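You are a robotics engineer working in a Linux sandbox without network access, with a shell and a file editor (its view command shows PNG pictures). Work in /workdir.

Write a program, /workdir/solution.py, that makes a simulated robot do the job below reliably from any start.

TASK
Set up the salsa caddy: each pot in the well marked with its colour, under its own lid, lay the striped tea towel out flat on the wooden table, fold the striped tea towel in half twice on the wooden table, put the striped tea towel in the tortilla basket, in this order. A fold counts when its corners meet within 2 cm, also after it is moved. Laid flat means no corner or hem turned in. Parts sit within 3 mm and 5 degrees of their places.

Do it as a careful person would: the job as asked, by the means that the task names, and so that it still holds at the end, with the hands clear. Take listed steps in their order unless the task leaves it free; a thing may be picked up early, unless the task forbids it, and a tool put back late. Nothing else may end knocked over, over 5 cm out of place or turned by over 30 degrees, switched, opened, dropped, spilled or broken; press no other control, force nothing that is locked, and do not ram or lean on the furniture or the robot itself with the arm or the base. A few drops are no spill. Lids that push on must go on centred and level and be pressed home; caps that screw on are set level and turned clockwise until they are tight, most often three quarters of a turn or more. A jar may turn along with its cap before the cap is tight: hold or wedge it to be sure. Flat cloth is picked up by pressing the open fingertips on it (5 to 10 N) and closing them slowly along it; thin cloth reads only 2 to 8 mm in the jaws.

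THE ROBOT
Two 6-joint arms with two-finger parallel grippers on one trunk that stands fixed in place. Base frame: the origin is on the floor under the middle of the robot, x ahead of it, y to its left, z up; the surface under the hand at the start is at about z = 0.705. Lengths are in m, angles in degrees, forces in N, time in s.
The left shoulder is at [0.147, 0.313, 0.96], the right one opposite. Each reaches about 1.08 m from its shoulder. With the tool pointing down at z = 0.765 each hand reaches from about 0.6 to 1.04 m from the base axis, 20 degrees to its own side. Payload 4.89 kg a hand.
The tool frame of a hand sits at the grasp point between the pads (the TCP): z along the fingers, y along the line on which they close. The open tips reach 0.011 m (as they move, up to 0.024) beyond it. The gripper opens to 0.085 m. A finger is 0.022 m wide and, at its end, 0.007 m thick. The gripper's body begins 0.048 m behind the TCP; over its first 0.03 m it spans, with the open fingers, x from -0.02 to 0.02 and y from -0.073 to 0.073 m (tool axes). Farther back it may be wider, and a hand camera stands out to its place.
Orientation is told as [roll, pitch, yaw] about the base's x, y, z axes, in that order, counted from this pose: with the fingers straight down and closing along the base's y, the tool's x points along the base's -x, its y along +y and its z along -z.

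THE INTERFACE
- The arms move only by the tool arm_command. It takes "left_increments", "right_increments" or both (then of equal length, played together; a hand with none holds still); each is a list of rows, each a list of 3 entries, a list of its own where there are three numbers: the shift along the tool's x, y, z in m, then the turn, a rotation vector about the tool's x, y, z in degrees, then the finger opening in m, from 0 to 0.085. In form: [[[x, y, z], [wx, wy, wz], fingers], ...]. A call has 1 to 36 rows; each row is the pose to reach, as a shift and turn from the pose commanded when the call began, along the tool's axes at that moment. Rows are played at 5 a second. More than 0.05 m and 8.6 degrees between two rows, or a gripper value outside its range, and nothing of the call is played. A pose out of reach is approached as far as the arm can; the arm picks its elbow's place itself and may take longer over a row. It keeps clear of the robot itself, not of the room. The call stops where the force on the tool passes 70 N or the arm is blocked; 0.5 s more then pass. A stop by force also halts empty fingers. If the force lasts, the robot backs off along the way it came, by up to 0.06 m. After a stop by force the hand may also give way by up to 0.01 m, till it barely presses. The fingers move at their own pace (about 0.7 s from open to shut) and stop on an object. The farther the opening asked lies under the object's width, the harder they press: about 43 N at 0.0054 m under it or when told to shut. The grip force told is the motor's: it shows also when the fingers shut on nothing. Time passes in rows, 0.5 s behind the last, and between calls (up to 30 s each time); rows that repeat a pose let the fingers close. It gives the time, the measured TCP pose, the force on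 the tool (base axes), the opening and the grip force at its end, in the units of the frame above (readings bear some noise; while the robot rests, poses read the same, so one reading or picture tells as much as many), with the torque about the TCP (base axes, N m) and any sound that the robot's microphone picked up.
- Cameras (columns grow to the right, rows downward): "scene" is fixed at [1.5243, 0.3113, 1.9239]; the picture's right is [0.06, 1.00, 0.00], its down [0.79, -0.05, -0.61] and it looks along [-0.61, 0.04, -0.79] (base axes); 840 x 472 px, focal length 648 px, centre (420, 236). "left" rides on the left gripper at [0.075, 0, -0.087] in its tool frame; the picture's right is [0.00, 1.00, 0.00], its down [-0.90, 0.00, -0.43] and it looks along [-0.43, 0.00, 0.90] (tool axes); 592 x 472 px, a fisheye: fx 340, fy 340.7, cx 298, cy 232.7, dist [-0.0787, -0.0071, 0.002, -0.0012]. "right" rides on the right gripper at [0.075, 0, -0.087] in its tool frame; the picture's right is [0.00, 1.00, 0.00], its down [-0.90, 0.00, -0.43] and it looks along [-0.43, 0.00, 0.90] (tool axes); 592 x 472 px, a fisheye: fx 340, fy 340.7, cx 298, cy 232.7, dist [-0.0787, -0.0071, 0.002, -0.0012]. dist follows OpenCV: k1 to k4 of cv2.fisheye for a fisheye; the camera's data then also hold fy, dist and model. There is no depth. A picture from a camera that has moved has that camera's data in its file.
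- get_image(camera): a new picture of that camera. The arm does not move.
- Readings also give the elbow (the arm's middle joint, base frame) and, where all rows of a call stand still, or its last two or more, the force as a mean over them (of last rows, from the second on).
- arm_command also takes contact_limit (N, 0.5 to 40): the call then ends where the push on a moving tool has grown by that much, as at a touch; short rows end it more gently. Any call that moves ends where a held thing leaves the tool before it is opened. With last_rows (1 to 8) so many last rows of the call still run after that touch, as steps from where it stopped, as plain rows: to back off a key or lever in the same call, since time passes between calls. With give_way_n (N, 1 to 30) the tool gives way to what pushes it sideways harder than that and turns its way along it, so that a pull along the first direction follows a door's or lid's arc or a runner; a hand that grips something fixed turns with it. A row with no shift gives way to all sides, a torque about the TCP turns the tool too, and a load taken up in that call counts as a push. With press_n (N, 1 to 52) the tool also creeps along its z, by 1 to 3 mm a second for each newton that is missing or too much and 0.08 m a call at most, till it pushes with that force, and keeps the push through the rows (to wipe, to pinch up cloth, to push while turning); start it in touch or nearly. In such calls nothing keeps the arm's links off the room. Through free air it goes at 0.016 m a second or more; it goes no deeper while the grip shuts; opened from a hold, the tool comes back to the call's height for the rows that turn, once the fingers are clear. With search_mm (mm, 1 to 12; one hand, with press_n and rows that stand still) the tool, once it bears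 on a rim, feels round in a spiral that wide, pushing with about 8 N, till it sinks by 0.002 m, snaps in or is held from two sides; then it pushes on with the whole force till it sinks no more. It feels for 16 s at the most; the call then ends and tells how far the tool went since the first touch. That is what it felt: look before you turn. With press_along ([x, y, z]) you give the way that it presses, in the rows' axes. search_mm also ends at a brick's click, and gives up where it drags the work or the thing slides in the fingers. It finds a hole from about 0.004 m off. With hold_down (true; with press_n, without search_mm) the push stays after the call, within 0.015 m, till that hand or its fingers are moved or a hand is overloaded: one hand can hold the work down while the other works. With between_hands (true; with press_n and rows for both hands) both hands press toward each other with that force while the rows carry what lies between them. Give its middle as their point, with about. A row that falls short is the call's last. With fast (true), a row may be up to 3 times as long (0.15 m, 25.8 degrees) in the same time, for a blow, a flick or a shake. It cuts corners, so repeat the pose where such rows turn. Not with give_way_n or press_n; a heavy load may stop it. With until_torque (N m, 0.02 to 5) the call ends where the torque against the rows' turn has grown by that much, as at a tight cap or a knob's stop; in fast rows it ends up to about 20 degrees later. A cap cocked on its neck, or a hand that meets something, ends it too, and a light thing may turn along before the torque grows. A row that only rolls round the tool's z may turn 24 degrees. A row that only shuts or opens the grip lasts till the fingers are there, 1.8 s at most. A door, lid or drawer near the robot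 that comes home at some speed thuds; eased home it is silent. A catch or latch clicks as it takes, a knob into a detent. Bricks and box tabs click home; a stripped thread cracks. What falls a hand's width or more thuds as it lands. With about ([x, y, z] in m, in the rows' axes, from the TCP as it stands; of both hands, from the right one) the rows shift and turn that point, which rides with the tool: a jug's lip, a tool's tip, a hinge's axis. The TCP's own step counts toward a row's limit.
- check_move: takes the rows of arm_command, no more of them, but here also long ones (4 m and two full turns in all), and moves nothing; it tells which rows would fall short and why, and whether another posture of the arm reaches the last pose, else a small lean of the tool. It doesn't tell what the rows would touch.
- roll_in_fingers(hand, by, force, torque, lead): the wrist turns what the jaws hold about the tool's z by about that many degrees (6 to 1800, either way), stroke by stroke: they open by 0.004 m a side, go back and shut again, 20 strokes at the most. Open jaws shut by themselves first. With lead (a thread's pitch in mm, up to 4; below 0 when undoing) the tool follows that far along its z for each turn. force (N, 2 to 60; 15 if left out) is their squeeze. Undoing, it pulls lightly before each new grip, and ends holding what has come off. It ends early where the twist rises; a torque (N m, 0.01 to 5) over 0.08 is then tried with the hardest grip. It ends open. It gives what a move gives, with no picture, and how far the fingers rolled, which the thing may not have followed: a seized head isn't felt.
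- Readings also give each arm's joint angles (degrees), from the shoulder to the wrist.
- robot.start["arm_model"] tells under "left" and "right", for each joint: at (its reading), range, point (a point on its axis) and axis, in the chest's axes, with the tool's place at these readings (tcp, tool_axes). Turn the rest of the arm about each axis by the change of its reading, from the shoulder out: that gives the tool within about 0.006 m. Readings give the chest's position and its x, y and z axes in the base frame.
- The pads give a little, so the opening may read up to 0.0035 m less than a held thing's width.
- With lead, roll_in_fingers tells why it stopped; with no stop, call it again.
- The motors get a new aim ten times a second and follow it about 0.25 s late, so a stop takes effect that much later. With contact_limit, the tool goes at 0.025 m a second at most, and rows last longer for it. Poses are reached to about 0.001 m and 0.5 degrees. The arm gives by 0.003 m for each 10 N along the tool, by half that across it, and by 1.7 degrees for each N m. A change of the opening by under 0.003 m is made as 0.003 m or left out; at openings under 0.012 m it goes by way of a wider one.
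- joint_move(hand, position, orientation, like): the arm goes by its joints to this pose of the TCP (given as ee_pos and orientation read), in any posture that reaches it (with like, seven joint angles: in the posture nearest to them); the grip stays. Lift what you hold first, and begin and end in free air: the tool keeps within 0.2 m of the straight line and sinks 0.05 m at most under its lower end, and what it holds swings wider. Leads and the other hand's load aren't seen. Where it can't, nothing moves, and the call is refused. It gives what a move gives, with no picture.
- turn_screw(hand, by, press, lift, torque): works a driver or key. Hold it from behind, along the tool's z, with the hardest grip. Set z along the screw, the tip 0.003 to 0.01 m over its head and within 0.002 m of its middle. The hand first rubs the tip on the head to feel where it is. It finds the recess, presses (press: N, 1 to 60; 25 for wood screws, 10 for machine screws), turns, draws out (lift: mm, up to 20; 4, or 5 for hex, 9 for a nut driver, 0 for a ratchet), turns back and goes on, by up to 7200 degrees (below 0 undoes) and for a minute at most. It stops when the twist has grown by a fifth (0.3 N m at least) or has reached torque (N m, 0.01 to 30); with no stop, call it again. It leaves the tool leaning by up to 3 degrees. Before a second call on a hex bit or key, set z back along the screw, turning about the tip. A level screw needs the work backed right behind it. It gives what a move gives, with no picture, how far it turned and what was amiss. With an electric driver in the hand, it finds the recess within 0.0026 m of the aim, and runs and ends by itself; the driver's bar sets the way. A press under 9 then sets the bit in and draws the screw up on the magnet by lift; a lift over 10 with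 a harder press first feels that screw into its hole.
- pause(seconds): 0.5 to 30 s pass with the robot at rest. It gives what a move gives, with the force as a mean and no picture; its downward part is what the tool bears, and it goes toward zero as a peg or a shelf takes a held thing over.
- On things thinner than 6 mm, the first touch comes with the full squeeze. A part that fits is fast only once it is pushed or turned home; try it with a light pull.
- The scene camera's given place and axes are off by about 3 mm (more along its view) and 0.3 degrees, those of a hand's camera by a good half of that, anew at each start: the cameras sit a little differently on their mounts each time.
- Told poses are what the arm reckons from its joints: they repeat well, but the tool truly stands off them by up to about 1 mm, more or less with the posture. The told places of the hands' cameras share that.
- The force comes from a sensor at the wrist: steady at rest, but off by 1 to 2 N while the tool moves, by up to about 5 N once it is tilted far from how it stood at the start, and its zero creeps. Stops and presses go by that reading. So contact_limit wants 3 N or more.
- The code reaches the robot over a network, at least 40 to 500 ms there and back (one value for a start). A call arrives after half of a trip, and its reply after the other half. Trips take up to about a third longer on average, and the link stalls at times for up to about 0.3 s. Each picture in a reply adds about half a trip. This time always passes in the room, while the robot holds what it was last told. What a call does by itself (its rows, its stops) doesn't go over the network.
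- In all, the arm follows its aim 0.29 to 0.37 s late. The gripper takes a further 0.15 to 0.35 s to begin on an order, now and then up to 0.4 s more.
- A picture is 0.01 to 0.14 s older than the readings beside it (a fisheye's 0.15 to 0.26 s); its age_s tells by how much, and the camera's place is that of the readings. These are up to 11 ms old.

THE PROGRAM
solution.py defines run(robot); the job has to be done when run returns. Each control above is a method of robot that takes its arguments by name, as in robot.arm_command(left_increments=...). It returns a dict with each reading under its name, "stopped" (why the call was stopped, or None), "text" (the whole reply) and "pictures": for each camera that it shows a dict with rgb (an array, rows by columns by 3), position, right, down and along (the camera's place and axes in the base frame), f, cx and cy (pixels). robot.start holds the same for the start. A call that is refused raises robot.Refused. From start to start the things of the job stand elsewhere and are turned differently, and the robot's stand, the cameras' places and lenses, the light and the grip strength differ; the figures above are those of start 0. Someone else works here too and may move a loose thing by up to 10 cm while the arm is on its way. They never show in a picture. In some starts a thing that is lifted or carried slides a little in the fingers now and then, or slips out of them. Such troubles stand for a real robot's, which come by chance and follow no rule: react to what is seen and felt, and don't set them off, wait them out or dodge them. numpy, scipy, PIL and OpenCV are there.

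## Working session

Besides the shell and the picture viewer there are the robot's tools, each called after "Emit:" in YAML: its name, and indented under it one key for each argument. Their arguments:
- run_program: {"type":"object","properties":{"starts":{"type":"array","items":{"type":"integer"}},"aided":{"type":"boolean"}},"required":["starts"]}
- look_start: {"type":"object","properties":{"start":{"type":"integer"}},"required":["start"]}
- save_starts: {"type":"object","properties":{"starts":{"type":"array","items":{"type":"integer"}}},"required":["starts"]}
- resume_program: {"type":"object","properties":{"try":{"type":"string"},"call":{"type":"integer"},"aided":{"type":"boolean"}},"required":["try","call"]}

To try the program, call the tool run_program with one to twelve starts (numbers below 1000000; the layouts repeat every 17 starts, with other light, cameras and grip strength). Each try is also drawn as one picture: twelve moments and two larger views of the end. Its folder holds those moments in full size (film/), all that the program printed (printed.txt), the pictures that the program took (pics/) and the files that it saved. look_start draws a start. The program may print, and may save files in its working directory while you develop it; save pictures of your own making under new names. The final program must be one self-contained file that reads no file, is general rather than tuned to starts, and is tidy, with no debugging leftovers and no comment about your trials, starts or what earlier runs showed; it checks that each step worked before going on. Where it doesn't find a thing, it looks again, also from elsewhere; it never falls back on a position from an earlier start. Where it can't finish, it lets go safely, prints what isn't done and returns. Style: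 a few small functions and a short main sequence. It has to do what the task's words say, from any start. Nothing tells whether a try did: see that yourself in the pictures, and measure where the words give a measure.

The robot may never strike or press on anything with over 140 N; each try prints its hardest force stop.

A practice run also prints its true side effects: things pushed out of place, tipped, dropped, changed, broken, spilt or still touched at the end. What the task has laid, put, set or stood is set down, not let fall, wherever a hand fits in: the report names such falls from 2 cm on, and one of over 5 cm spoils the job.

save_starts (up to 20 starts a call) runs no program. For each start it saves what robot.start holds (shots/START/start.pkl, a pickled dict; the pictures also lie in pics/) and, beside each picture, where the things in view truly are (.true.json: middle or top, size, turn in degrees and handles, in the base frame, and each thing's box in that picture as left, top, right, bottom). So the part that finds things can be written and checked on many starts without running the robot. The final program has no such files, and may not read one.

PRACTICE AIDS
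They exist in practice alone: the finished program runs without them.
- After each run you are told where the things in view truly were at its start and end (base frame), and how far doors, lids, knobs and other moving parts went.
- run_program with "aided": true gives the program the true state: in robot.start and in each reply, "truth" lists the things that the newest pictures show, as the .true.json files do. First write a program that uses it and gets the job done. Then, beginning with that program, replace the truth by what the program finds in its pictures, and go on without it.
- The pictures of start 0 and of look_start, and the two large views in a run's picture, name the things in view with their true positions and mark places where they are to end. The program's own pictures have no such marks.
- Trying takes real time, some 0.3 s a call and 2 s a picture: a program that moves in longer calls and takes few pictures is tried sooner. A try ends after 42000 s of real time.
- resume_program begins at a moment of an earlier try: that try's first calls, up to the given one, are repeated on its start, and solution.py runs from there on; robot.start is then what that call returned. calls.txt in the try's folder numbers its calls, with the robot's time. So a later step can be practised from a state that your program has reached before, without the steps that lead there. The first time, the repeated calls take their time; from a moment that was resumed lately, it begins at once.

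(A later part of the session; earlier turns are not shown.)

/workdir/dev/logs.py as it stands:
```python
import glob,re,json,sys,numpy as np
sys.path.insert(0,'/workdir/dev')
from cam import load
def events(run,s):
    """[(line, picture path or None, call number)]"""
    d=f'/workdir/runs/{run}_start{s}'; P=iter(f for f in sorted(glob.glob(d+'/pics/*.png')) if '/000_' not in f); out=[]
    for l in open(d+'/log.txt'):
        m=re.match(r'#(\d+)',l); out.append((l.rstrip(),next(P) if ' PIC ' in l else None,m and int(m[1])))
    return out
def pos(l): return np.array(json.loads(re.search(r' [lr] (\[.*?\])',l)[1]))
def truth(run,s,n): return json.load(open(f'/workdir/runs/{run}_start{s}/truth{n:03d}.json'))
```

View /workdir/viz/a.png

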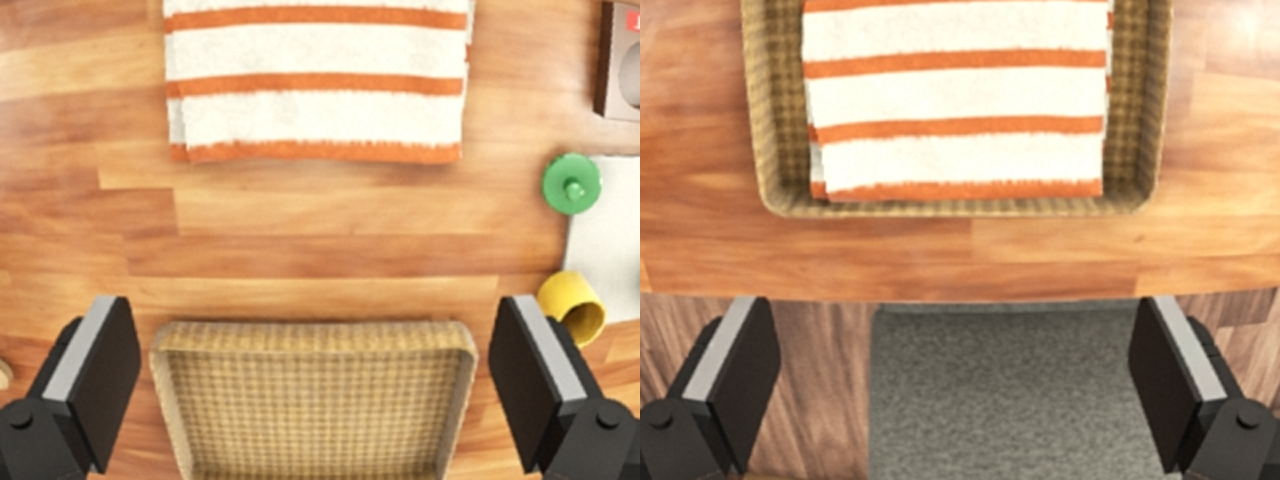

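```bash
cd /workdir
cat seq.py; cat v.py; for s in 62 63 64 65 66 67 68 69 70 71 72 73; do echo "== $s: $(grep -E '^(DO|LOST|FOLDED|ACCEPTED|LOOK)' runs/049_start$s/log.txt | sed -E 's/^LOOK \[([0-9.]+), ([0-9.]+)\].*/(\1,\2)/; s/^DO //; s/^FOLDED ([0-9]).*/F\1/; s/hem -1.0/hN/; s/hem 1.0/hF/' | tr '\n' ' ')"; done
```

```text
import sys,re
run=sys.argv[1]
for s in sys.argv[2:]:
    out=[]; op=None; n=0
    for l in open(f'runs/{run}_start{s}/log.txt'):
        m=re.match(r'#(\d+)',l); n=int(m[1]) if m else n
        if 'TOWEL' in l: op=l.split('open ')[1].split()[0]
        if l.startswith('LOOK'): out.append(f"| #{n} {op} u{float(l.split()[2][:-1]):.1f}")
        elif l.startswith('DO'): out.append(''.join(l.split()[1:]))
        elif 'SPAN' in l: out.append(l.split()[1][1:4])
        elif l.startswith('FOLDED'): out.append('F'+l.split()[1][5:8])
        elif 'GAPS' in l: out.append(l.strip()[5:].replace(' ',''))
        elif l.startswith(('LOST',)): out.append(l.strip())
    print(s,' '.join(out))
"""python3 v.py run start [first [last]] -> viz/a.png: top-down views of all pictures with mask, truth corners"""
import sys,glob; sys.path.insert(0,'dev')
from logs import *
exec(''.join(open(f).read() for f in sorted(glob.glob('src/*.py')))); r3=lambda *a:0; print_=print; print=lambda *a:0
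import functools,os
_load=load
@functools.lru_cache(None)
def _gains(d,cam): return colour_gains(_load(f'{d}/000_{cam}.png')) if os.path.exists(f'{d}/000_{cam}.png') else np.ones(3)
def load(p): return balanced(_load(p),_gains(os.path.dirname(p),p[:-4].split('_')[-1]))
def top(png,T,ex,yc,label,mask=True,cell=.002,X=(-.02,.42),Y=.33):
    p=load(png); g=Grid((ex+X[0],ex+X[1]-1e-4),(yc-Y,yc+Y-1e-4),cell)
    im=np.ascontiguousarray(np.uint8((sample(p,g.points(TABLE+.002))[0]-1).clip(0,255))[...,::-1]); px=lambda q:tuple(int(round(a)) for a in ((np.array(q[:2])-g.origin)/g.cell)[::-1])
    if mask:
        c=Cloth(p,Grid((ex,ex+.36),(yc-.28,yc+.28),.002))
        for q in c.grid.border(c.mask): cv2.circle(im,px(q),0,(255,0,0))
        if c.area>.003:
            for h in c.long_hems()[:1]: cv2.line(im,px(h.right),px(h.left),(255,0,255),1)
            for k in c.tips():
                if k.flaw<2.5: cv2.putText(im,f'{k.flaw:.1f}',px(k.point+.03*k.inward+(0,-.012)),0,.35,(0,0,0))
    for t in T:
        if 'towel' in t['name']:
            for k,q in enumerate(t['own_corners']): cv2.putText(im,str(k),px(q),0,.35,(0,90,0)); cv2.circle(im,px(q),1,(0,255,0),-1)
            label+=f" {t['lies_open']}"
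    cv2.putText(im,label,(2,11),0,.4,(0,255,255)); return im
def sheet(ims,cols):
    ims=ims+[0*ims[0]]*(-len(ims)%cols); cv2.imwrite('viz/a.png',np.vstack([np.hstack(ims[i:i+cols]) for i in range(0,len(ims),cols)]))
def room(run,s):
    t=[t for t in json.load(open(f'shots/{int(s)%17}/pics/000_scene.true.json'))['things'] if t['name']=='wooden table'][0]['top']; return t[0]-.35,t[1]+.256
def marked(run,s,lo,hi,**k):
    E=events(run,s); ex,yc=room(run,s); out=[]
    for i,(l,p,n) in enumerate(E):
        if p and lo<=n<=hi and load(p)['position'][0]<ex+.3:
            im=top(p,truth(run,s,n),ex,yc,f'{s}#{n}',**k); X=k.get('X',(-.02,.42)); Y=k.get('Y',.33); c=k.get('cell',.002)
            for l2,p2,n2 in E[i+1:]:
                if p2: break
                if "'contact_limit': 4" in l2:
                    q=pos(l2)[:2]; yaw=json.loads(re.search(r'o=(\[.*?\])',l2)[1])[2]
                    cv2.line(im,*[tuple(int(a) for a in ((q+d*.0235*ray(yaw+90)-(ex+X[0],yc-Y))/c)[::-1]) for d in (1,-1)],(0,0,0),2)
                if l2.startswith('LOST'): cv2.putText(im,'LOST',(2,24),0,.4,(0,0,255))
            out.append(im)
    return out
if __name__=='__main__':
    run=sys.argv[1]; ims=[]
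    for a in sys.argv[2:]:
        s,lo,hi=(list(map(int,a.split(':')))+[12,999][len(a.split(':'))-1:])[:3]
        ims+=marked(run,s,lo,hi,X=(-.02,.38),Y=.28)
    sheet(ims,7)
== 62: (0.23,21.99) open (0.56,12.53) hF (1.01,0.67) F1 F2 LOST FOLD (0.29,20.29) open LOST (0.21,22.7) open (0.53,15.73) open (0.61,14.67) hF (0.98,1.35) hF (0.99,0.78) F1 F2 F3 ACCEPTED (0.24,21.86) open (0.38,17.58) open (0.57,14.38) hF 
== 63: (0.2,22.98) open (0.47,15.16) open (0.49,14.51) open (0.52,15.56) open (0.51,13.96) hF (0.95,3.3) hF (0.97,3.36) stroke 2 (0.98,2.88) hF (0.97,2.96) hF (0.9,3.25) hF (0.91,3.86) open (0.48,154.36) open (0.5,14.21) hF (0.98,2.17) hF 
== 64: (0.21,22.68) open (0.46,41.3) hF (0.95,2.27) hF (0.99,1.35) stroke 1 (0.99,0.7) F1 F2 F2 F3 ACCEPTED (0.28,57.35) open LOST (0.22,22.41) open (0.44,16.19) open (0.83,4.9) hF (1.01,0.97) F1 F2 F2 F2 LOST FOLD (0.28,20.71) open LOST (0.26,21.05) open (0.51,13.86) hF (0.91,4.91) hF 
== 65: (0.23,21.95) open (0.58,17.23) hF (0.88,6.1) hF (1.01,0.68) F1 F2 F2 LOST FOLD (0.28,20.47) open (0.49,14.61) open (0.56,12.53) hF (0.76,7.77) hF LOST (0.39,17.32) open (0.66,12.48) hF (1.0,0.71) F1 F2 F2 F2 LOST FOLD (0.29,20.29) open LOST (0.19,23.1) open 
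== 66: (0.21,22.47) open (0.51,14.01) hF (0.88,6.4) hF (0.84,7.84) hF (0.8,6.75) hF (0.84,8.42) hN (0.99,0.88) F1 F2 F2 LOST FOLD (0.47,15.18) open LOST (0.22,22.34) open LOST (0.21,22.66) open (0.49,17.78) hF (0.76,7.4) hN (0.87,5.09) stroke 1 (0.9,5.44) hF LOST (0.3,19.96) open LOST 
== 67: (0.22,23.0) open LOST (0.25,21.49) open (0.55,12.79) hF (0.76,9.53) hF (0.99,1.66) hF (0.99,1.68) hF (0.98,2.67) hN (0.99,1.42) hF LOST (0.3,20.12) open (0.59,15.42) hF (1.01,2.52) hF (0.99,0.68) F1 F2 LOST FOLD (0.31,19.58) open (0.48,14.88) open 
== 68: (0.25,23.87) open (0.5,15.05) open (0.59,11.79) hF (1.01,0.73) F1 F2 F3 ACCEPTED (0.18,23.38) open (0.42,17.24) open LOST (0.42,20.02) open (0.58,12.12) hF (0.99,1.13) hF (1.0,1.15) stroke 1 (0.99,1.03) hF (0.99,0.94) F1 F2 LOST FOLD (0.28,20.71) open (0.59,11.61) hF (0.98,0.95) 
== 69: (0.18,23.4) open (0.58,16.74) open (0.53,13.49) open (0.6,14.89) hF (1.0,0.96) F1 F2 F3 ACCEPTED (0.35,18.57) open LOST (0.22,22.16) open LOST (0.21,22.52) open LOST (0.23,22.0) open LOST (0.24,21.81) open LOST (0.29,20.39) open 
== 70: (0.22,22.3) open (0.48,14.84) open (0.55,12.74) hF (0.9,4.37) hF (0.98,2.19) hF (1.0,1.15) hF (1.01,0.7) F1 F2 LOST FOLD (0.35,18.68) open (0.54,14.25) hF (0.99,1.48) hF (1.0,0.98) F1 F2 F3 ACCEPTED 
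== 71: (0.24,21.8) open (0.59,11.9) hF (1.0,0.84) F1 F2 LOST FOLD (0.34,18.91) open (0.58,12.0) hF (0.97,1.98) hF (0.96,2.31) hF (1.0,0.9) F1 F2 LOST FOLD (0.34,18.9) open (0.55,15.07) open (0.59,12.09) hF (1.0,0.77) F1 F2 F2 
== 72: (0.21,22.6) open (0.51,14.96) hF (0.76,11.91) hF (0.78,11.74) hF (0.79,10.74) hF (0.78,10.57) hN (1.0,1.89) hF (1.01,0.75) F1 F2 LOST FOLD (0.47,15.0) open LOST (0.2,22.95) open LOST (0.21,22.47) open LOST (0.26,21.21) open LOST (0.21,22.59) open LOST (0.21,22.67) open 
== 73: (0.23,22.01) open (0.7,9.14) hF (1.01,0.66) F1 F2 LOST FOLD (0.36,18.42) open (0.76,6.93) hF (1.02,0.77) F1 F2 LOST FOLD (0.29,20.4) open (0.52,13.71) open LOST (0.24,21.79) open (0.67,13.32) hF (0.96,1.58) hF (1.02,0.69) F1 F2 F3 ACCEPTED 
```

```bash
cd /workdir; ls; wc -l src/*.py; cat src/10_geom.py src/20_arms.py
```

```text
build.py
dev
m.py
mock.py
montage.py
pics
runs
seq.py
shots
solution.py
src
start0
t1.py
t10.py
t11.py
t12.py
t13.py
t14.py
t15.py
t16.py
t17.py
t18.py
t19.py
t2.py
t20.py
t21.py
t22.py
t23.py
t24.py
t25.py
t26.py
t27.py
t28.py
t29.py
t3.py
t30.py
t4.py
t5.py
t6.py
t7.py
t8.py
t9.py
tr.py
v.py
viz
x.sh
z.py
zr.py
zs.py
zz.py
  165 src/10_geom.py
  105 src/20_arms.py
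  133 src/30_ware.py
  157 src/40_salsa.py
  215 src/50_see_towel.py
  348 src/60_towel.py
   18 src/70_main.py
 1141 total
"""Set up the salsa caddy, then spread, fold and stow the striped tea towel."""
from collections import Counter, namedtuple
from copy import copy
from itertools import permutations, product

import cv2
import numpy as np
from scipy import ndimage
from scipy.optimize import least_squares
from scipy.spatial.transform import Rotation

SIDE = {'left': 1, 'right': -1}
UP = np.array([0.0, 0.0, 1.0])
WOOD = np.array([1.32, 1.0, 0.745])


class GiveUp(Exception):
    """A step cannot be finished."""


# ---------------------------------------------------------------- geometry

def unit(v):
    return np.asarray(v, float) / (np.linalg.norm(v) + 1e-12)


def heading(v):
    return float(np.degrees(np.arctan2(v[1], v[0])))


def ray(angle):
    return np.array([np.cos(np.radians(angle)), np.sin(np.radians(angle))])


def wrap(angle, period=360.0, middle=0.0):
    return (angle - middle + period / 2) % period - period / 2 + middle


def at(xy, z):
    return np.array([xy[0], xy[1], z], float)


def turn(rotation_vector):
    return Rotation.from_rotvec(rotation_vector, degrees=True).as_matrix()


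def chain(second, first):
    """One turn after another, all as rotation vectors."""
    return Rotation.from_matrix(turn(second) @ turn(first)).as_rotvec(degrees=True)


def lean_between(a, b):
    """The shortest turn from one direction to another, as a rotation vector."""
    return unit(np.cross(a, b)) * np.degrees(np.arctan2(np.linalg.norm(np.cross(a, b)), np.dot(a, b)))


def tool(yaw=0.0, roll=0.0, pitch=0.0):
    """Tool axes for an orientation as the robot tells it."""
    return Rotation.from_euler('xyz', [roll, pitch, yaw], degrees=True).as_matrix() @ np.diag([-1.0, 1.0, -1.0])


def project(picture, points):
    """Pixels (column, row) of points of the base frame."""
    axes = np.array([picture['right'], picture['down'], picture['along']], float)
    local = (np.asarray(points, float) - picture['position']) @ axes.T
    across = np.hypot(local[..., 0], local[..., 1]) + 1e-9
    angle = np.minimum(np.arctan2(across, local[..., 2]), 1.35)
    if picture.get('model') == 'fisheye':
        radius = angle * np.polyval([*picture['dist'][::-1], 1.0], angle ** 2)
    else:
        radius = np.tan(angle)
    return np.stack([picture['cx'] + picture['f'] * radius * local[..., 0] / across,
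                     picture['cy'] + picture.get('fy', picture['f']) * radius * local[..., 1] / across], -1)


def onto_level(picture, points, z):
    """Where the lines of sight through some points meet the level z."""
    eye = np.array(picture['position'], float)
    return eye[:2] + (points[..., :2] - eye[:2]) * ((z - eye[2]) / (points[..., 2:] - eye[2]))


def unhidden(picture, pixels):
    """Which pixels show the room rather than the camera's rim or the open fingers."""
    u, v = pixels[..., 0], pixels[..., 1]
    rows, columns = picture['rgb'].shape[:2]
    inside = (u > 1) & (v > 1) & (u < columns - 2) & (v < rows - 2)
    if picture.get('model') != 'fisheye':
        return inside
    u, v = np.abs(u - picture['cx']), v - picture['cy']
    return inside & (np.hypot(u, v) < 292) & ((v < 34) | ((u < 88) & (v < 170)) | (v < 34 + 0.9 * (u - 160)) & (v < 95))


def colour_gains(picture):
    """The gains for red, green and blue that give the wood in a picture its usual hue."""
    r, g, b = picture['rgb'].reshape(-1, 3).T + 1.0
    wood = (r > np.maximum(110, 1.25 * b)) & (g < 250)
    if np.sum(wood & (r < 250)) < 2000:
        return np.ones(3)
    return WOOD / [np.median((r / g)[wood & (r < 250)]), 1, np.median((b / g)[wood])]


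def balanced(picture, gains):
    """The picture without its colour cast; overexposed red is restored from green and blue as it would be on wood."""
    r, g, b = np.moveaxis(picture['rgb'] * gains, -1, 0)
    restored = np.minimum(g + np.clip(1.25 * (g - b), 0, 0.32 * g), 255)
    return dict(picture, rgb=np.float32(np.dstack([np.maximum(r, restored * (picture['rgb'][..., 0] > 250)), g, b]).clip(0, 255)))


def sample(picture, points):
    """Colours that a picture shows at a sheet of points, and where it shows any."""
    pixels = project(picture, points).astype(np.float32)
    colours = cv2.remap(picture['rgb'], pixels[..., 0], pixels[..., 1], cv2.INTER_LINEAR)
    return colours.astype(np.float32) + 1, unhidden(picture, pixels)


class Grid:
    """A level raster: rows run along x, columns along y."""

    def __init__(self, x, y, cell):
        self.cell, self.origin = cell, np.array([x[0], y[0]])
        self.xy = np.stack(np.meshgrid(np.arange(*x, cell), np.arange(*y, cell), indexing='ij'), -1)

    @classmethod
    def around(cls, xy, half, cell):
        return cls((xy[0] - half, xy[0] + half), (xy[1] - half, xy[1] + half), cell)

    def points(self, z):
        return np.dstack([self.xy, np.full(self.xy.shape[:2], z)])

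    def read(self, image, xy):
        index = (np.asarray(xy) - self.origin) / self.cell
        return ndimage.map_coordinates(image.astype(np.float32), np.moveaxis(np.atleast_2d(index), -1, 0), order=1)

    def blur(self, image, sigma):
        return ndimage.gaussian_filter(image.astype(np.float32), sigma / self.cell)

    def depth(self, mask):
        """The distance to the mask's border, negative outside it."""
        inside, outside = (cv2.distanceTransform(np.pad(m, 1, constant_values=edge).astype(np.uint8), cv2.DIST_L2, 5)
                           for m, edge in ((mask, False), (~mask, True)))
        return (np.where(inside > 0, inside - 0.5, 0.5 - outside))[1:-1, 1:-1] * self.cell

    def border(self, mask):
        """Points along the mask's outer borders."""
        contours, _ = cv2.findContours(mask.astype(np.uint8), cv2.RETR_EXTERNAL, cv2.CHAIN_APPROX_NONE)
        return self.origin + np.vstack([c[:, 0, ::-1] for c in contours] + [np.zeros((0, 2))]) * self.cell

    def morph(self, mask, operation, diameter):
        size = int(round(diameter / self.cell)) | 1
        kernel = cv2.getStructuringElement(cv2.MORPH_ELLIPSE, (size, size))
        padded = np.pad(mask.astype(np.uint8), size)
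        return cv2.morphologyEx(padded, operation, kernel)[size:-size, size:-size] > 0


def parts(mask):
    labels, count = ndimage.label(mask)
    return [labels == k for k in range(1, count + 1)]


def biggest(mask, weight=None):
    """The connected part of a mask that has the most weight."""
    labels, count = ndimage.label(mask)
    if not count:
        return mask
    return labels == 1 + np.argmax(ndimage.sum(mask if weight is None else weight, labels, range(1, count + 1)))


# ---------------------------------------------------------------- the arms

OPEN = 0.085
To = namedtuple('To', 'position yaw opening lean', defaults=(None, None, None, None))
To.__doc__ = """A waypoint. What is None stays as it is; without a lean the hand leans just enough to reach."""


def lean_to_reach(hand, position):
    """The least outward lean (a rotation vector) that brings a position within the arm's reach."""
    outward = position[:2] - (0.06, 0.42 * SIDE[hand])
    radius = np.sqrt(max(outward @ outward - 0.134 ** 2, 0))
    for angle in range(0, 61):
        cos, sin = ray(angle)
        if np.hypot(radius - 0.242 * sin - 0.1 * cos, position[2] + 0.242 * cos - 0.1 * sin - 0.96) < 0.8:
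            break
    return angle * at(ray(heading(outward) - 90), 0)


class Arms:
    """Plays waypoints on one arm or both and keeps the latest readings."""

    def __init__(self, robot):
        self.robot, self.now = robot, dict(robot.start)
        self.aim = {hand: self.measured(hand, min(self.opening(hand), OPEN)) for hand in SIDE}
        self.gains = {hand: colour_gains(robot.start['pictures'][hand]) for hand in SIDE}

    def position(self, hand):
        return np.array(self.now[hand + '_ee_pos'], float)

    def force(self, hand):
        return np.array(self.now[hand + '_ft_force'], float)

    def moment(self, hand):
        return np.array(self.now[hand + '_moment'], float)

    def opening(self, hand):
        return self.now[hand + '_opening']

    def axes(self, hand):
        roll, pitch, yaw = self.now[hand + '_orientation']
        return tool(yaw, roll, pitch)

    def measured(self, hand, opening):
        """The pose that the arm must be aiming at, from where it stands and how hard it pushes."""
        axes = self.axes(hand)
        lean = lean_between(-UP, axes[:, 2])
        push = max(0.0, -self.force(hand) @ axes[:, 2])
        position = self.position(hand) + axes[:, 2] * 0.0003 * push * (push > 2.5)
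        return To(position, heading(turn(-lean) @ -axes[:, 0]), opening, lean)

    def rows(self, ways, step):
        """The same number of poses for each hand, so that the hands pass their waypoints together."""
        rows, last = {hand: [] for hand in ways}, {hand: self.aim[hand] for hand in ways}
        for index in range(max(map(len, ways.values()))):
            goals, count = {}, 1
            for hand, way in ways.items():
                goal, old = way[index] if index < len(way) else To(), last[hand]
                if goal.position is not None and goal.lean is None:
                    goal = goal._replace(lean=lean_to_reach(hand, np.asarray(goal.position)))
                goals[hand] = goal = To(*(o if g is None else np.asarray(g, float) for o, g in zip(old, goal)))
                angle = np.hypot(goal.yaw - old.yaw, np.linalg.norm(goal.lean - old.lean))
                count = max(count, int(np.ceil(max(np.linalg.norm(goal.position - old.position) / step, angle / 8))))
            for hand, goal in goals.items():
                rows[hand] += [To(*(o + (g - o) * k / count for o, g in zip(last[hand], goal)))
                               for k in range(1, count + 1)]
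            last = goals
        return rows

    def increments(self, hand, poses):
        start = self.aim[hand]
        back = (turn(start.lean) @ tool(start.yaw)).T
        return [[(back @ (pose.position - start.position)).tolist(),
                 Rotation.from_matrix(back @ turn(pose.lean) @ tool(pose.yaw)).as_rotvec(degrees=True).tolist(),
                 float(np.clip(pose.opening, 0, OPEN))] for pose in poses]

    def move(self, ways, step=0.045, **options):
        """Play {hand: waypoints}; tells why the move stopped early, if it did."""
        rows = self.rows(ways, step)
        for first in range(0, max(map(len, rows.values())), 36):
            part = {hand: poses[first:first + 36] for hand, poses in rows.items()}
            reply = self.robot.arm_command(**{hand + '_increments': self.increments(hand, poses)
                                              for hand, poses in part.items()}, **options)
            self.now.update(reply)
            stopped = reply['stopped']
            for hand, poses in part.items():
                found = self.measured(hand, poses[-1].opening)
                astray = np.linalg.norm(found.position - poses[-1].position)
                self.aim[hand] = found if astray > 0.0025 or reply['stopped'] or 'press_n' in options else poses[-1]
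                if astray > 0.02 and not options:
                    stopped = stopped or 'fell short'
            if stopped:
                return stopped
        return None

    def toward(self, hand, position):
        """The waypoint that shifts the hand without turning it."""
        return To(position, lean=self.aim[hand].lean)

    def above(self, hand, rise):
        return self.toward(hand, self.aim[hand].position + rise * UP)

    def picture(self, hand):
        return balanced(self.robot.get_image(camera=hand)['pictures'][hand], self.gains[hand])
```

```bash
cd /workdir; cat src/50_see_towel.py
```

```text
# ---------------------------------------------------------------- seeing the towel and its surroundings

LONG, WIDE = 0.434, 0.311
BASKET, BASKET_RIM = np.array([0.214, 0.278]), TABLE + 0.036
Box = namedtuple('Box', 'middle angle size')       # a level rectangle; size is along the angle and across it
Tip = namedtuple('Tip', 'point inward along across flaw bulk')
Tip.__doc__ = """A tip of the outline with its ways into the cloth. The flaw is under 1 for a flat corner of the towel;
the bulk is the share of its surroundings that the cloth covers."""
Hem = namedtuple('Hem', 'right left side')         # side is 1 if the cloth lies toward the robot


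def warmth(rgb):
    """About 0 for white, 0.5 to 1 for wood, more for the stripes."""
    return ndimage.gaussian_filter(np.log(rgb[..., 0] / rgb[..., 2]), 0.6)


def corners_of(box):
    return box.middle + (np.array([(-1, -1), (1, -1), (1, 1), (-1, 1)]) * box.size / 2) @ [ray(box.angle), ray(box.angle + 90)]


def find_table_edge(picture):
    """The x at which the bright, warm table top begins."""
    x, y, _ = picture['position']
    grid = Grid((x - 0.135, x + 0.05), (y - 0.2, y + 0.2), 0.001)
    rgb, seen = sample(picture, grid.points(TABLE))
    wood = warmth(rgb) + np.log(rgb[..., 0])
    steps = np.median((wood[6:] - wood[:-6]) * seen[:-6], 1)
    return grid.xy[3 + steps.argmax(), 0, 0] if steps.max() > 0.25 else None


def find_basket(picture, near):
    """The basket's opening, which is yellower than all around it, or None."""
    grid, best = Grid.around((0, 0), 0.3, 0.003), (0.05, None)
    inner, outer = (tuple(np.rint(size[::-1] / grid.cell).astype(int) | 1) for size in (BASKET, BASKET + 0.06))
    for angle in np.arange(-36, 37, 1.5):
        xy = near + grid.xy @ np.array([ray(angle), ray(angle + 90)])
        rgb, seen = sample(picture, np.dstack([xy, np.full(xy.shape[:2], BASKET_RIM)]))
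        yellow = np.log(rgb[..., 1] ** 2 / rgb[..., 0] / rgb[..., 2])
        yellow = np.clip(yellow - np.median(yellow[seen]), -0.05, 0.25) * seen
        score = 2.5 * (cv2.blur(yellow, inner) - cv2.blur(yellow, outer))
        if score.max() > best[0]:
            best = score.max(), Box(xy[np.unravel_index(score.argmax(), score.shape)], angle, BASKET)
    return best[1]


class Cloth:
    """The towel's white bands in one steep picture, with the stripes between them."""

    def __init__(self, picture, grid, z=TABLE + 0.002):
        self.rgb, self.seen = sample(picture, grid.points(z))
        self.grid, self.warm = grid, warmth(self.rgb)
        self.white = self.white_bands(self.rgb, self.seen)
        body = ndimage.binary_fill_holes(grid.morph(self.white, cv2.MORPH_CLOSE, 0.022))
        self.cover(body & grid.morph(biggest(grid.morph(body, cv2.MORPH_OPEN, 0.016)), cv2.MORPH_DILATE, 0.014), self.white)
        rows, columns = np.gradient(grid.blur(self.warm, 0.002))
        self.grain = -(rows + 1j * columns) ** 2 * (self.depth > 0.004)      # twice the stripes' direction
        self.lay = np.arctan2(grid.blur(self.grain.imag, 0.01), grid.blur(self.grain.real, 0.01))
        self.white_depth = grid.depth(self.white & self.mask)

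    def cover(self, mask, sharp):
        """Take a mask as the cloth; its rim counts where it is sharp."""
        self.mask, self.points, self.depth = mask, self.grid.xy[mask], self.grid.depth(mask)
        self.area, self.rim = len(self.points) * self.grid.cell ** 2, mask & sharp & (self.depth < self.grid.cell)

    def whole(self):
        """The cloth with a stripe that runs along its rim; the stripes farther in teach how it differs from the ground."""
        grid, colour, whole = self.grid, np.log(self.rgb), copy(self)
        stripes = colour[(self.white_depth < -0.003) & (self.depth > 0.004)]
        ground = colour[self.seen & (np.abs(self.depth + 0.022) < 0.008)]
        if min(len(stripes), len(ground)) > 50:
            contrast = stripes.mean(0) - ground.mean(0)
            weights = np.linalg.solve(np.cov(stripes.T) + np.cov(ground.T) + 1e-4 * np.eye(3), contrast)
            hem = ((colour - ground.mean(0)) @ weights > 0.6 * contrast @ weights) & (self.depth > -0.016)
            whole.cover(biggest(grid.morph(grid.morph(self.mask | hem, cv2.MORPH_CLOSE, 0.006), cv2.MORPH_OPEN, 0.006)), True)
        return whole

    def white_bands(self, rgb, seen):
        """Grow the surely white up to sharp edges; glare fades softly into the wood and so stays out."""
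        grid, blue = self.grid, rgb[..., 2]
        ground = ndimage.grey_closing(self.warm, size=2 * [int(0.07 / grid.cell)])
        sure = seen & (ground - self.warm > 0.5) & (blue > 1.25 * np.median(blue[seen]))
        sure &= biggest(grid.morph(grid.morph(sure, cv2.MORPH_CLOSE, 0.022), cv2.MORPH_OPEN, 0.02))
        if not sure.any():
            return sure
        excess, dim = self.warm - np.median(self.warm[sure]), blue / np.median(blue[sure])
        beside_edge = grid.morph(ndimage.gaussian_gradient_magnitude(self.warm, 1) > 0.07, cv2.MORPH_DILATE, 0.012)
        seeds = np.where(sure & beside_edge & (np.abs(excess) < 0.07), 1, 2 * (~seen | (np.abs(excess - 0.1) > 0.32) | (dim < 0.45)))
        image = np.uint8(np.clip(np.dstack([60 + 200 * excess, 100 * dim, 0 * dim]), 0, 255))
        labels = cv2.watershed(np.pad(image, ((1, 1), (1, 1), (0, 0))), np.pad(seeds.astype(np.int32), 1))[1:-1, 1:-1]
        return (labels == 1) | (labels < 0) & (excess < 0.35)

    def inside(self, xy):
        return self.grid.read(self.depth, xy)

    def tips(self):
        hull = cv2.approxPolyDP(cv2.convexHull(np.float32(1000 * self.points)), 6, True)[:, 0].astype(float) / 1000
        return [self.tip_at(point) for point in hull]

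    def tip_at(self, point):
        """One of the towel's corners has two straight edges that meet squarely, one of them along the stripes."""
        distance = np.linalg.norm(self.grid.xy - point, axis=-1)
        inward, bulk = unit(self.grid.xy[self.mask & (distance < 0.05)].mean(0) - point), self.mask[distance < 0.05].mean()
        grain = self.grain[distance < 0.08].sum()
        rim = self.grid.xy[self.rim & (distance > 0.02) & (distance < 0.08)]
        edges = [rim[side * (rim - point) @ ray(heading(inward) + 90) > 0] for side in (1, -1)]
        if min(map(len, edges)) < 10:
            return Tip(point, inward, inward, inward, 9.0, bulk)
        ways, normals = np.array([np.linalg.svd(edge - edge.mean(0))[2] for edge in edges]).swapaxes(0, 1)
        apex = np.linalg.lstsq(normals, [edge.mean(0) @ normal for edge, normal in zip(edges, normals)], rcond=None)[0]
        along, across = sorted((way * np.sign(way @ inward) for way in ways), key=lambda way: abs(wrap(2 * heading(way) - np.degrees(np.angle(grain)))))
        flaw = max(np.linalg.norm(self.points - apex, axis=1).min() / 0.008, abs(along @ across) / 0.25,
                   max(np.std(edge @ normal) for edge, normal in zip(edges, normals)) / 0.0027,
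                   abs(wrap(2 * heading(along) - np.degrees(np.angle(grain)))) / 25)
        return Tip(apex if flaw < 2 else point, inward, along, across, flaw, bulk)

    def pinch_spot(self, point, angles, margin):
        """The place nearest to a point where both fingertips rest on cloth, and the line along which they close."""
        spots = Grid.around(point, 0.09, 0.002).xy.reshape(-1, 2)
        best = (np.inf, None, None)
        for angle in angles:
            tips = np.array(list(product((-0.0235, 0, 0.0235), (-0.008, 0.008)))) @ [ray(angle), ray(angle + 90)]
            cost = np.linalg.norm(spots - point, axis=1) + 5 * np.maximum(margin - self.inside(spots[:, None] + tips).min(1), 0)
            best = min(best, (cost.min(), spots[cost.argmin()], angle), key=lambda choice: choice[0])
        return best[1:]

    def stripes(self, xy, reach=0.04):
        """The heading of the stripes about a point."""
        return np.degrees(np.angle(self.grain[np.linalg.norm(self.grid.xy - xy, axis=-1) < reach].sum())) / 2

    def parallel(self, angle):
        """1 where the stripes run at this heading, -1 where they run across it."""
        return np.cos(self.lay - np.radians(2 * angle))

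    def long_bands(self):
        """The middle lines, from right to left, of the white bands that show for nearly the towel's length."""
        across, along = np.moveaxis(Grid((-0.24, 0.24), (-0.3, 0.3), 0.003).xy[..., None], 2, 0)
        runs, bands = [], []
        for angle, bend in product(range(30, 151, 3), (-0.5, 0, 0.5)):
            xy = self.points.mean(0) + along * ray(angle) + (across + bend * along ** 2) * ray(angle + 90)
            inside = self.grid.read(np.minimum(1000 * self.white_depth - 1.5, self.parallel(angle) - 0.3), xy) > 0
            labels, _ = ndimage.label(inside, [[0, 0, 0], [1, 1, 1], [0, 0, 0]])
            runs += [xy[run][0] for run in ndimage.find_objects(labels) if run[1].stop - run[1].start > 112]
        for run in sorted(runs, key=len, reverse=True):
            if all(np.linalg.norm(band - run[len(run) // 2], axis=1).min() > 0.025 for band in bands):
                shifts = np.outer(np.linspace(-0.016, 0.016, 17), ray(heading(run[-1] - run[0]) + 90))
                middle = shifts[self.grid.read(self.white_depth, run[:, None] + shifts).argmax(1)]
                bands.append(run + ndimage.median_filter(middle, (21, 1)))
        return bands

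    def long_hems(self):
        """Where to pinch the long hems that lie on top, the best first: in their outermost white band, near its ends."""
        hems, tips = [], self.tips()
        for band in self.long_bands():
            angle = heading(band[-1] - band[0])
            across, neighbour = ray(angle + 90), (self.parallel(angle) > 0.6) & (self.white_depth > 0.009)
            beside = [self.grid.read(neighbour, band + np.array([0.04, 0.05])[:, None, None] * side * across).max(0).mean() for side in (1, -1)]
            if min(beside) > 0.3 or max(beside) < 0.45:
                continue
            side, spots, merit = np.sign(beside[0] - beside[1]), [], 0.003 * len(band)
            for end, inward in ((band[0], ray(angle)), (band[-1], -ray(angle))):
                spot = end + 0.03 * inward - 0.014 * side * across
                tip = min(tips, key=lambda tip: np.linalg.norm(tip.point - end))
                if np.linalg.norm(tip.point - end) < 0.06:
                    spot += inward * min((tip.point - end) @ inward, 0)
                    merit += 0.03 * (2 - min(tip.flaw, 2))
                spots.append(self.pinch_spot(spot, [angle], 0.004)[0])
            hems.append((merit, Hem(*spots, side)))
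        return [hem for _, hem in sorted(hems, key=lambda pair: -pair[0])]

    def box(self):
        """The least rectangle around the outline, its first size more along x."""
        middle, size, angle = cv2.minAreaRect(np.float32(1000 * self.points))
        return Box(np.array(middle) / 1000, wrap(angle, 90), np.array(size)[::1 if abs(wrap(angle, 180)) < 45 else -1] / 1000)

    def corners(self):
        """The tips nearest to the corners of the box."""
        return [self.tip_at(self.points[np.linalg.norm(self.points - xy, axis=1).argmin()]) for xy in corners_of(self.box())]

    def unevenness(self):
        """Under 1 if the towel lies flat: it has its full size, and no corner or hem is turned in."""
        corners = self.corners()
        a, b, c, d = (corner.point for corner in corners)
        sides = np.linalg.norm([b - a, c - d, d - a, c - b], axis=1)
        return max(*(corner.flaw / 1.15 for corner in corners), *np.abs(sides - (WIDE, WIDE, LONG, LONG)) / 0.014,
                   (1 - self.area / WIDE / LONG) / 0.035)

    def measures(self, size):
        """Whether the outline is a well filled rectangle of about this size."""
        found = self.box().size if self.area else np.zeros(2)
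        return np.abs(found - size - 0.004).max() < 0.02 and self.area > 0.9 * found.prod()

    def dog_ears(self):
        """The corners of the box that a towel which otherwise lies flat leaves bare."""
        if not self.measures(np.array([WIDE, LONG])):
            return []
        return [xy for xy, tip in zip(corners_of(self.box()), self.corners())
                if tip.flaw > 1.15 and 0.007 < np.linalg.norm(self.points - xy, axis=1).min() < 0.04]

    def halving_line(self, insets=(0, 0)):
        """Two points, near its ends, of the line that runs away from the robot and halves the cloth."""
        axes = np.array([ray(self.box().angle), ray(self.box().angle + 90)])
        along, across = axes @ self.points.T
        core = along[np.abs(across - across.mean()) < 0.025]
        ends = np.percentile(core, 0.5) + insets[0], np.percentile(core, 99.5) - insets[1]
        return np.array([(end, (np.max(section) + np.min(section)) / 2) for end in ends
                         for section in [across[np.abs(along - end) < 0.022]]]) @ axes

    def onto_stripe_edge(self, point):
        """The nearest place on the edge of a stripe."""
        angle, offsets = self.stripes(point), np.linspace(-0.008, 0.008, 33)
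        across = point + offsets[:, None] * ray(angle + 90)
        steepness = self.grid.read(np.abs(self.grain), across[:, None] + np.linspace(-0.01, 0.01, 7)[:, None] * ray(angle)).mean(1)
        return across[np.argmax(steepness * (1 - (offsets / 0.01) ** 2))]
```

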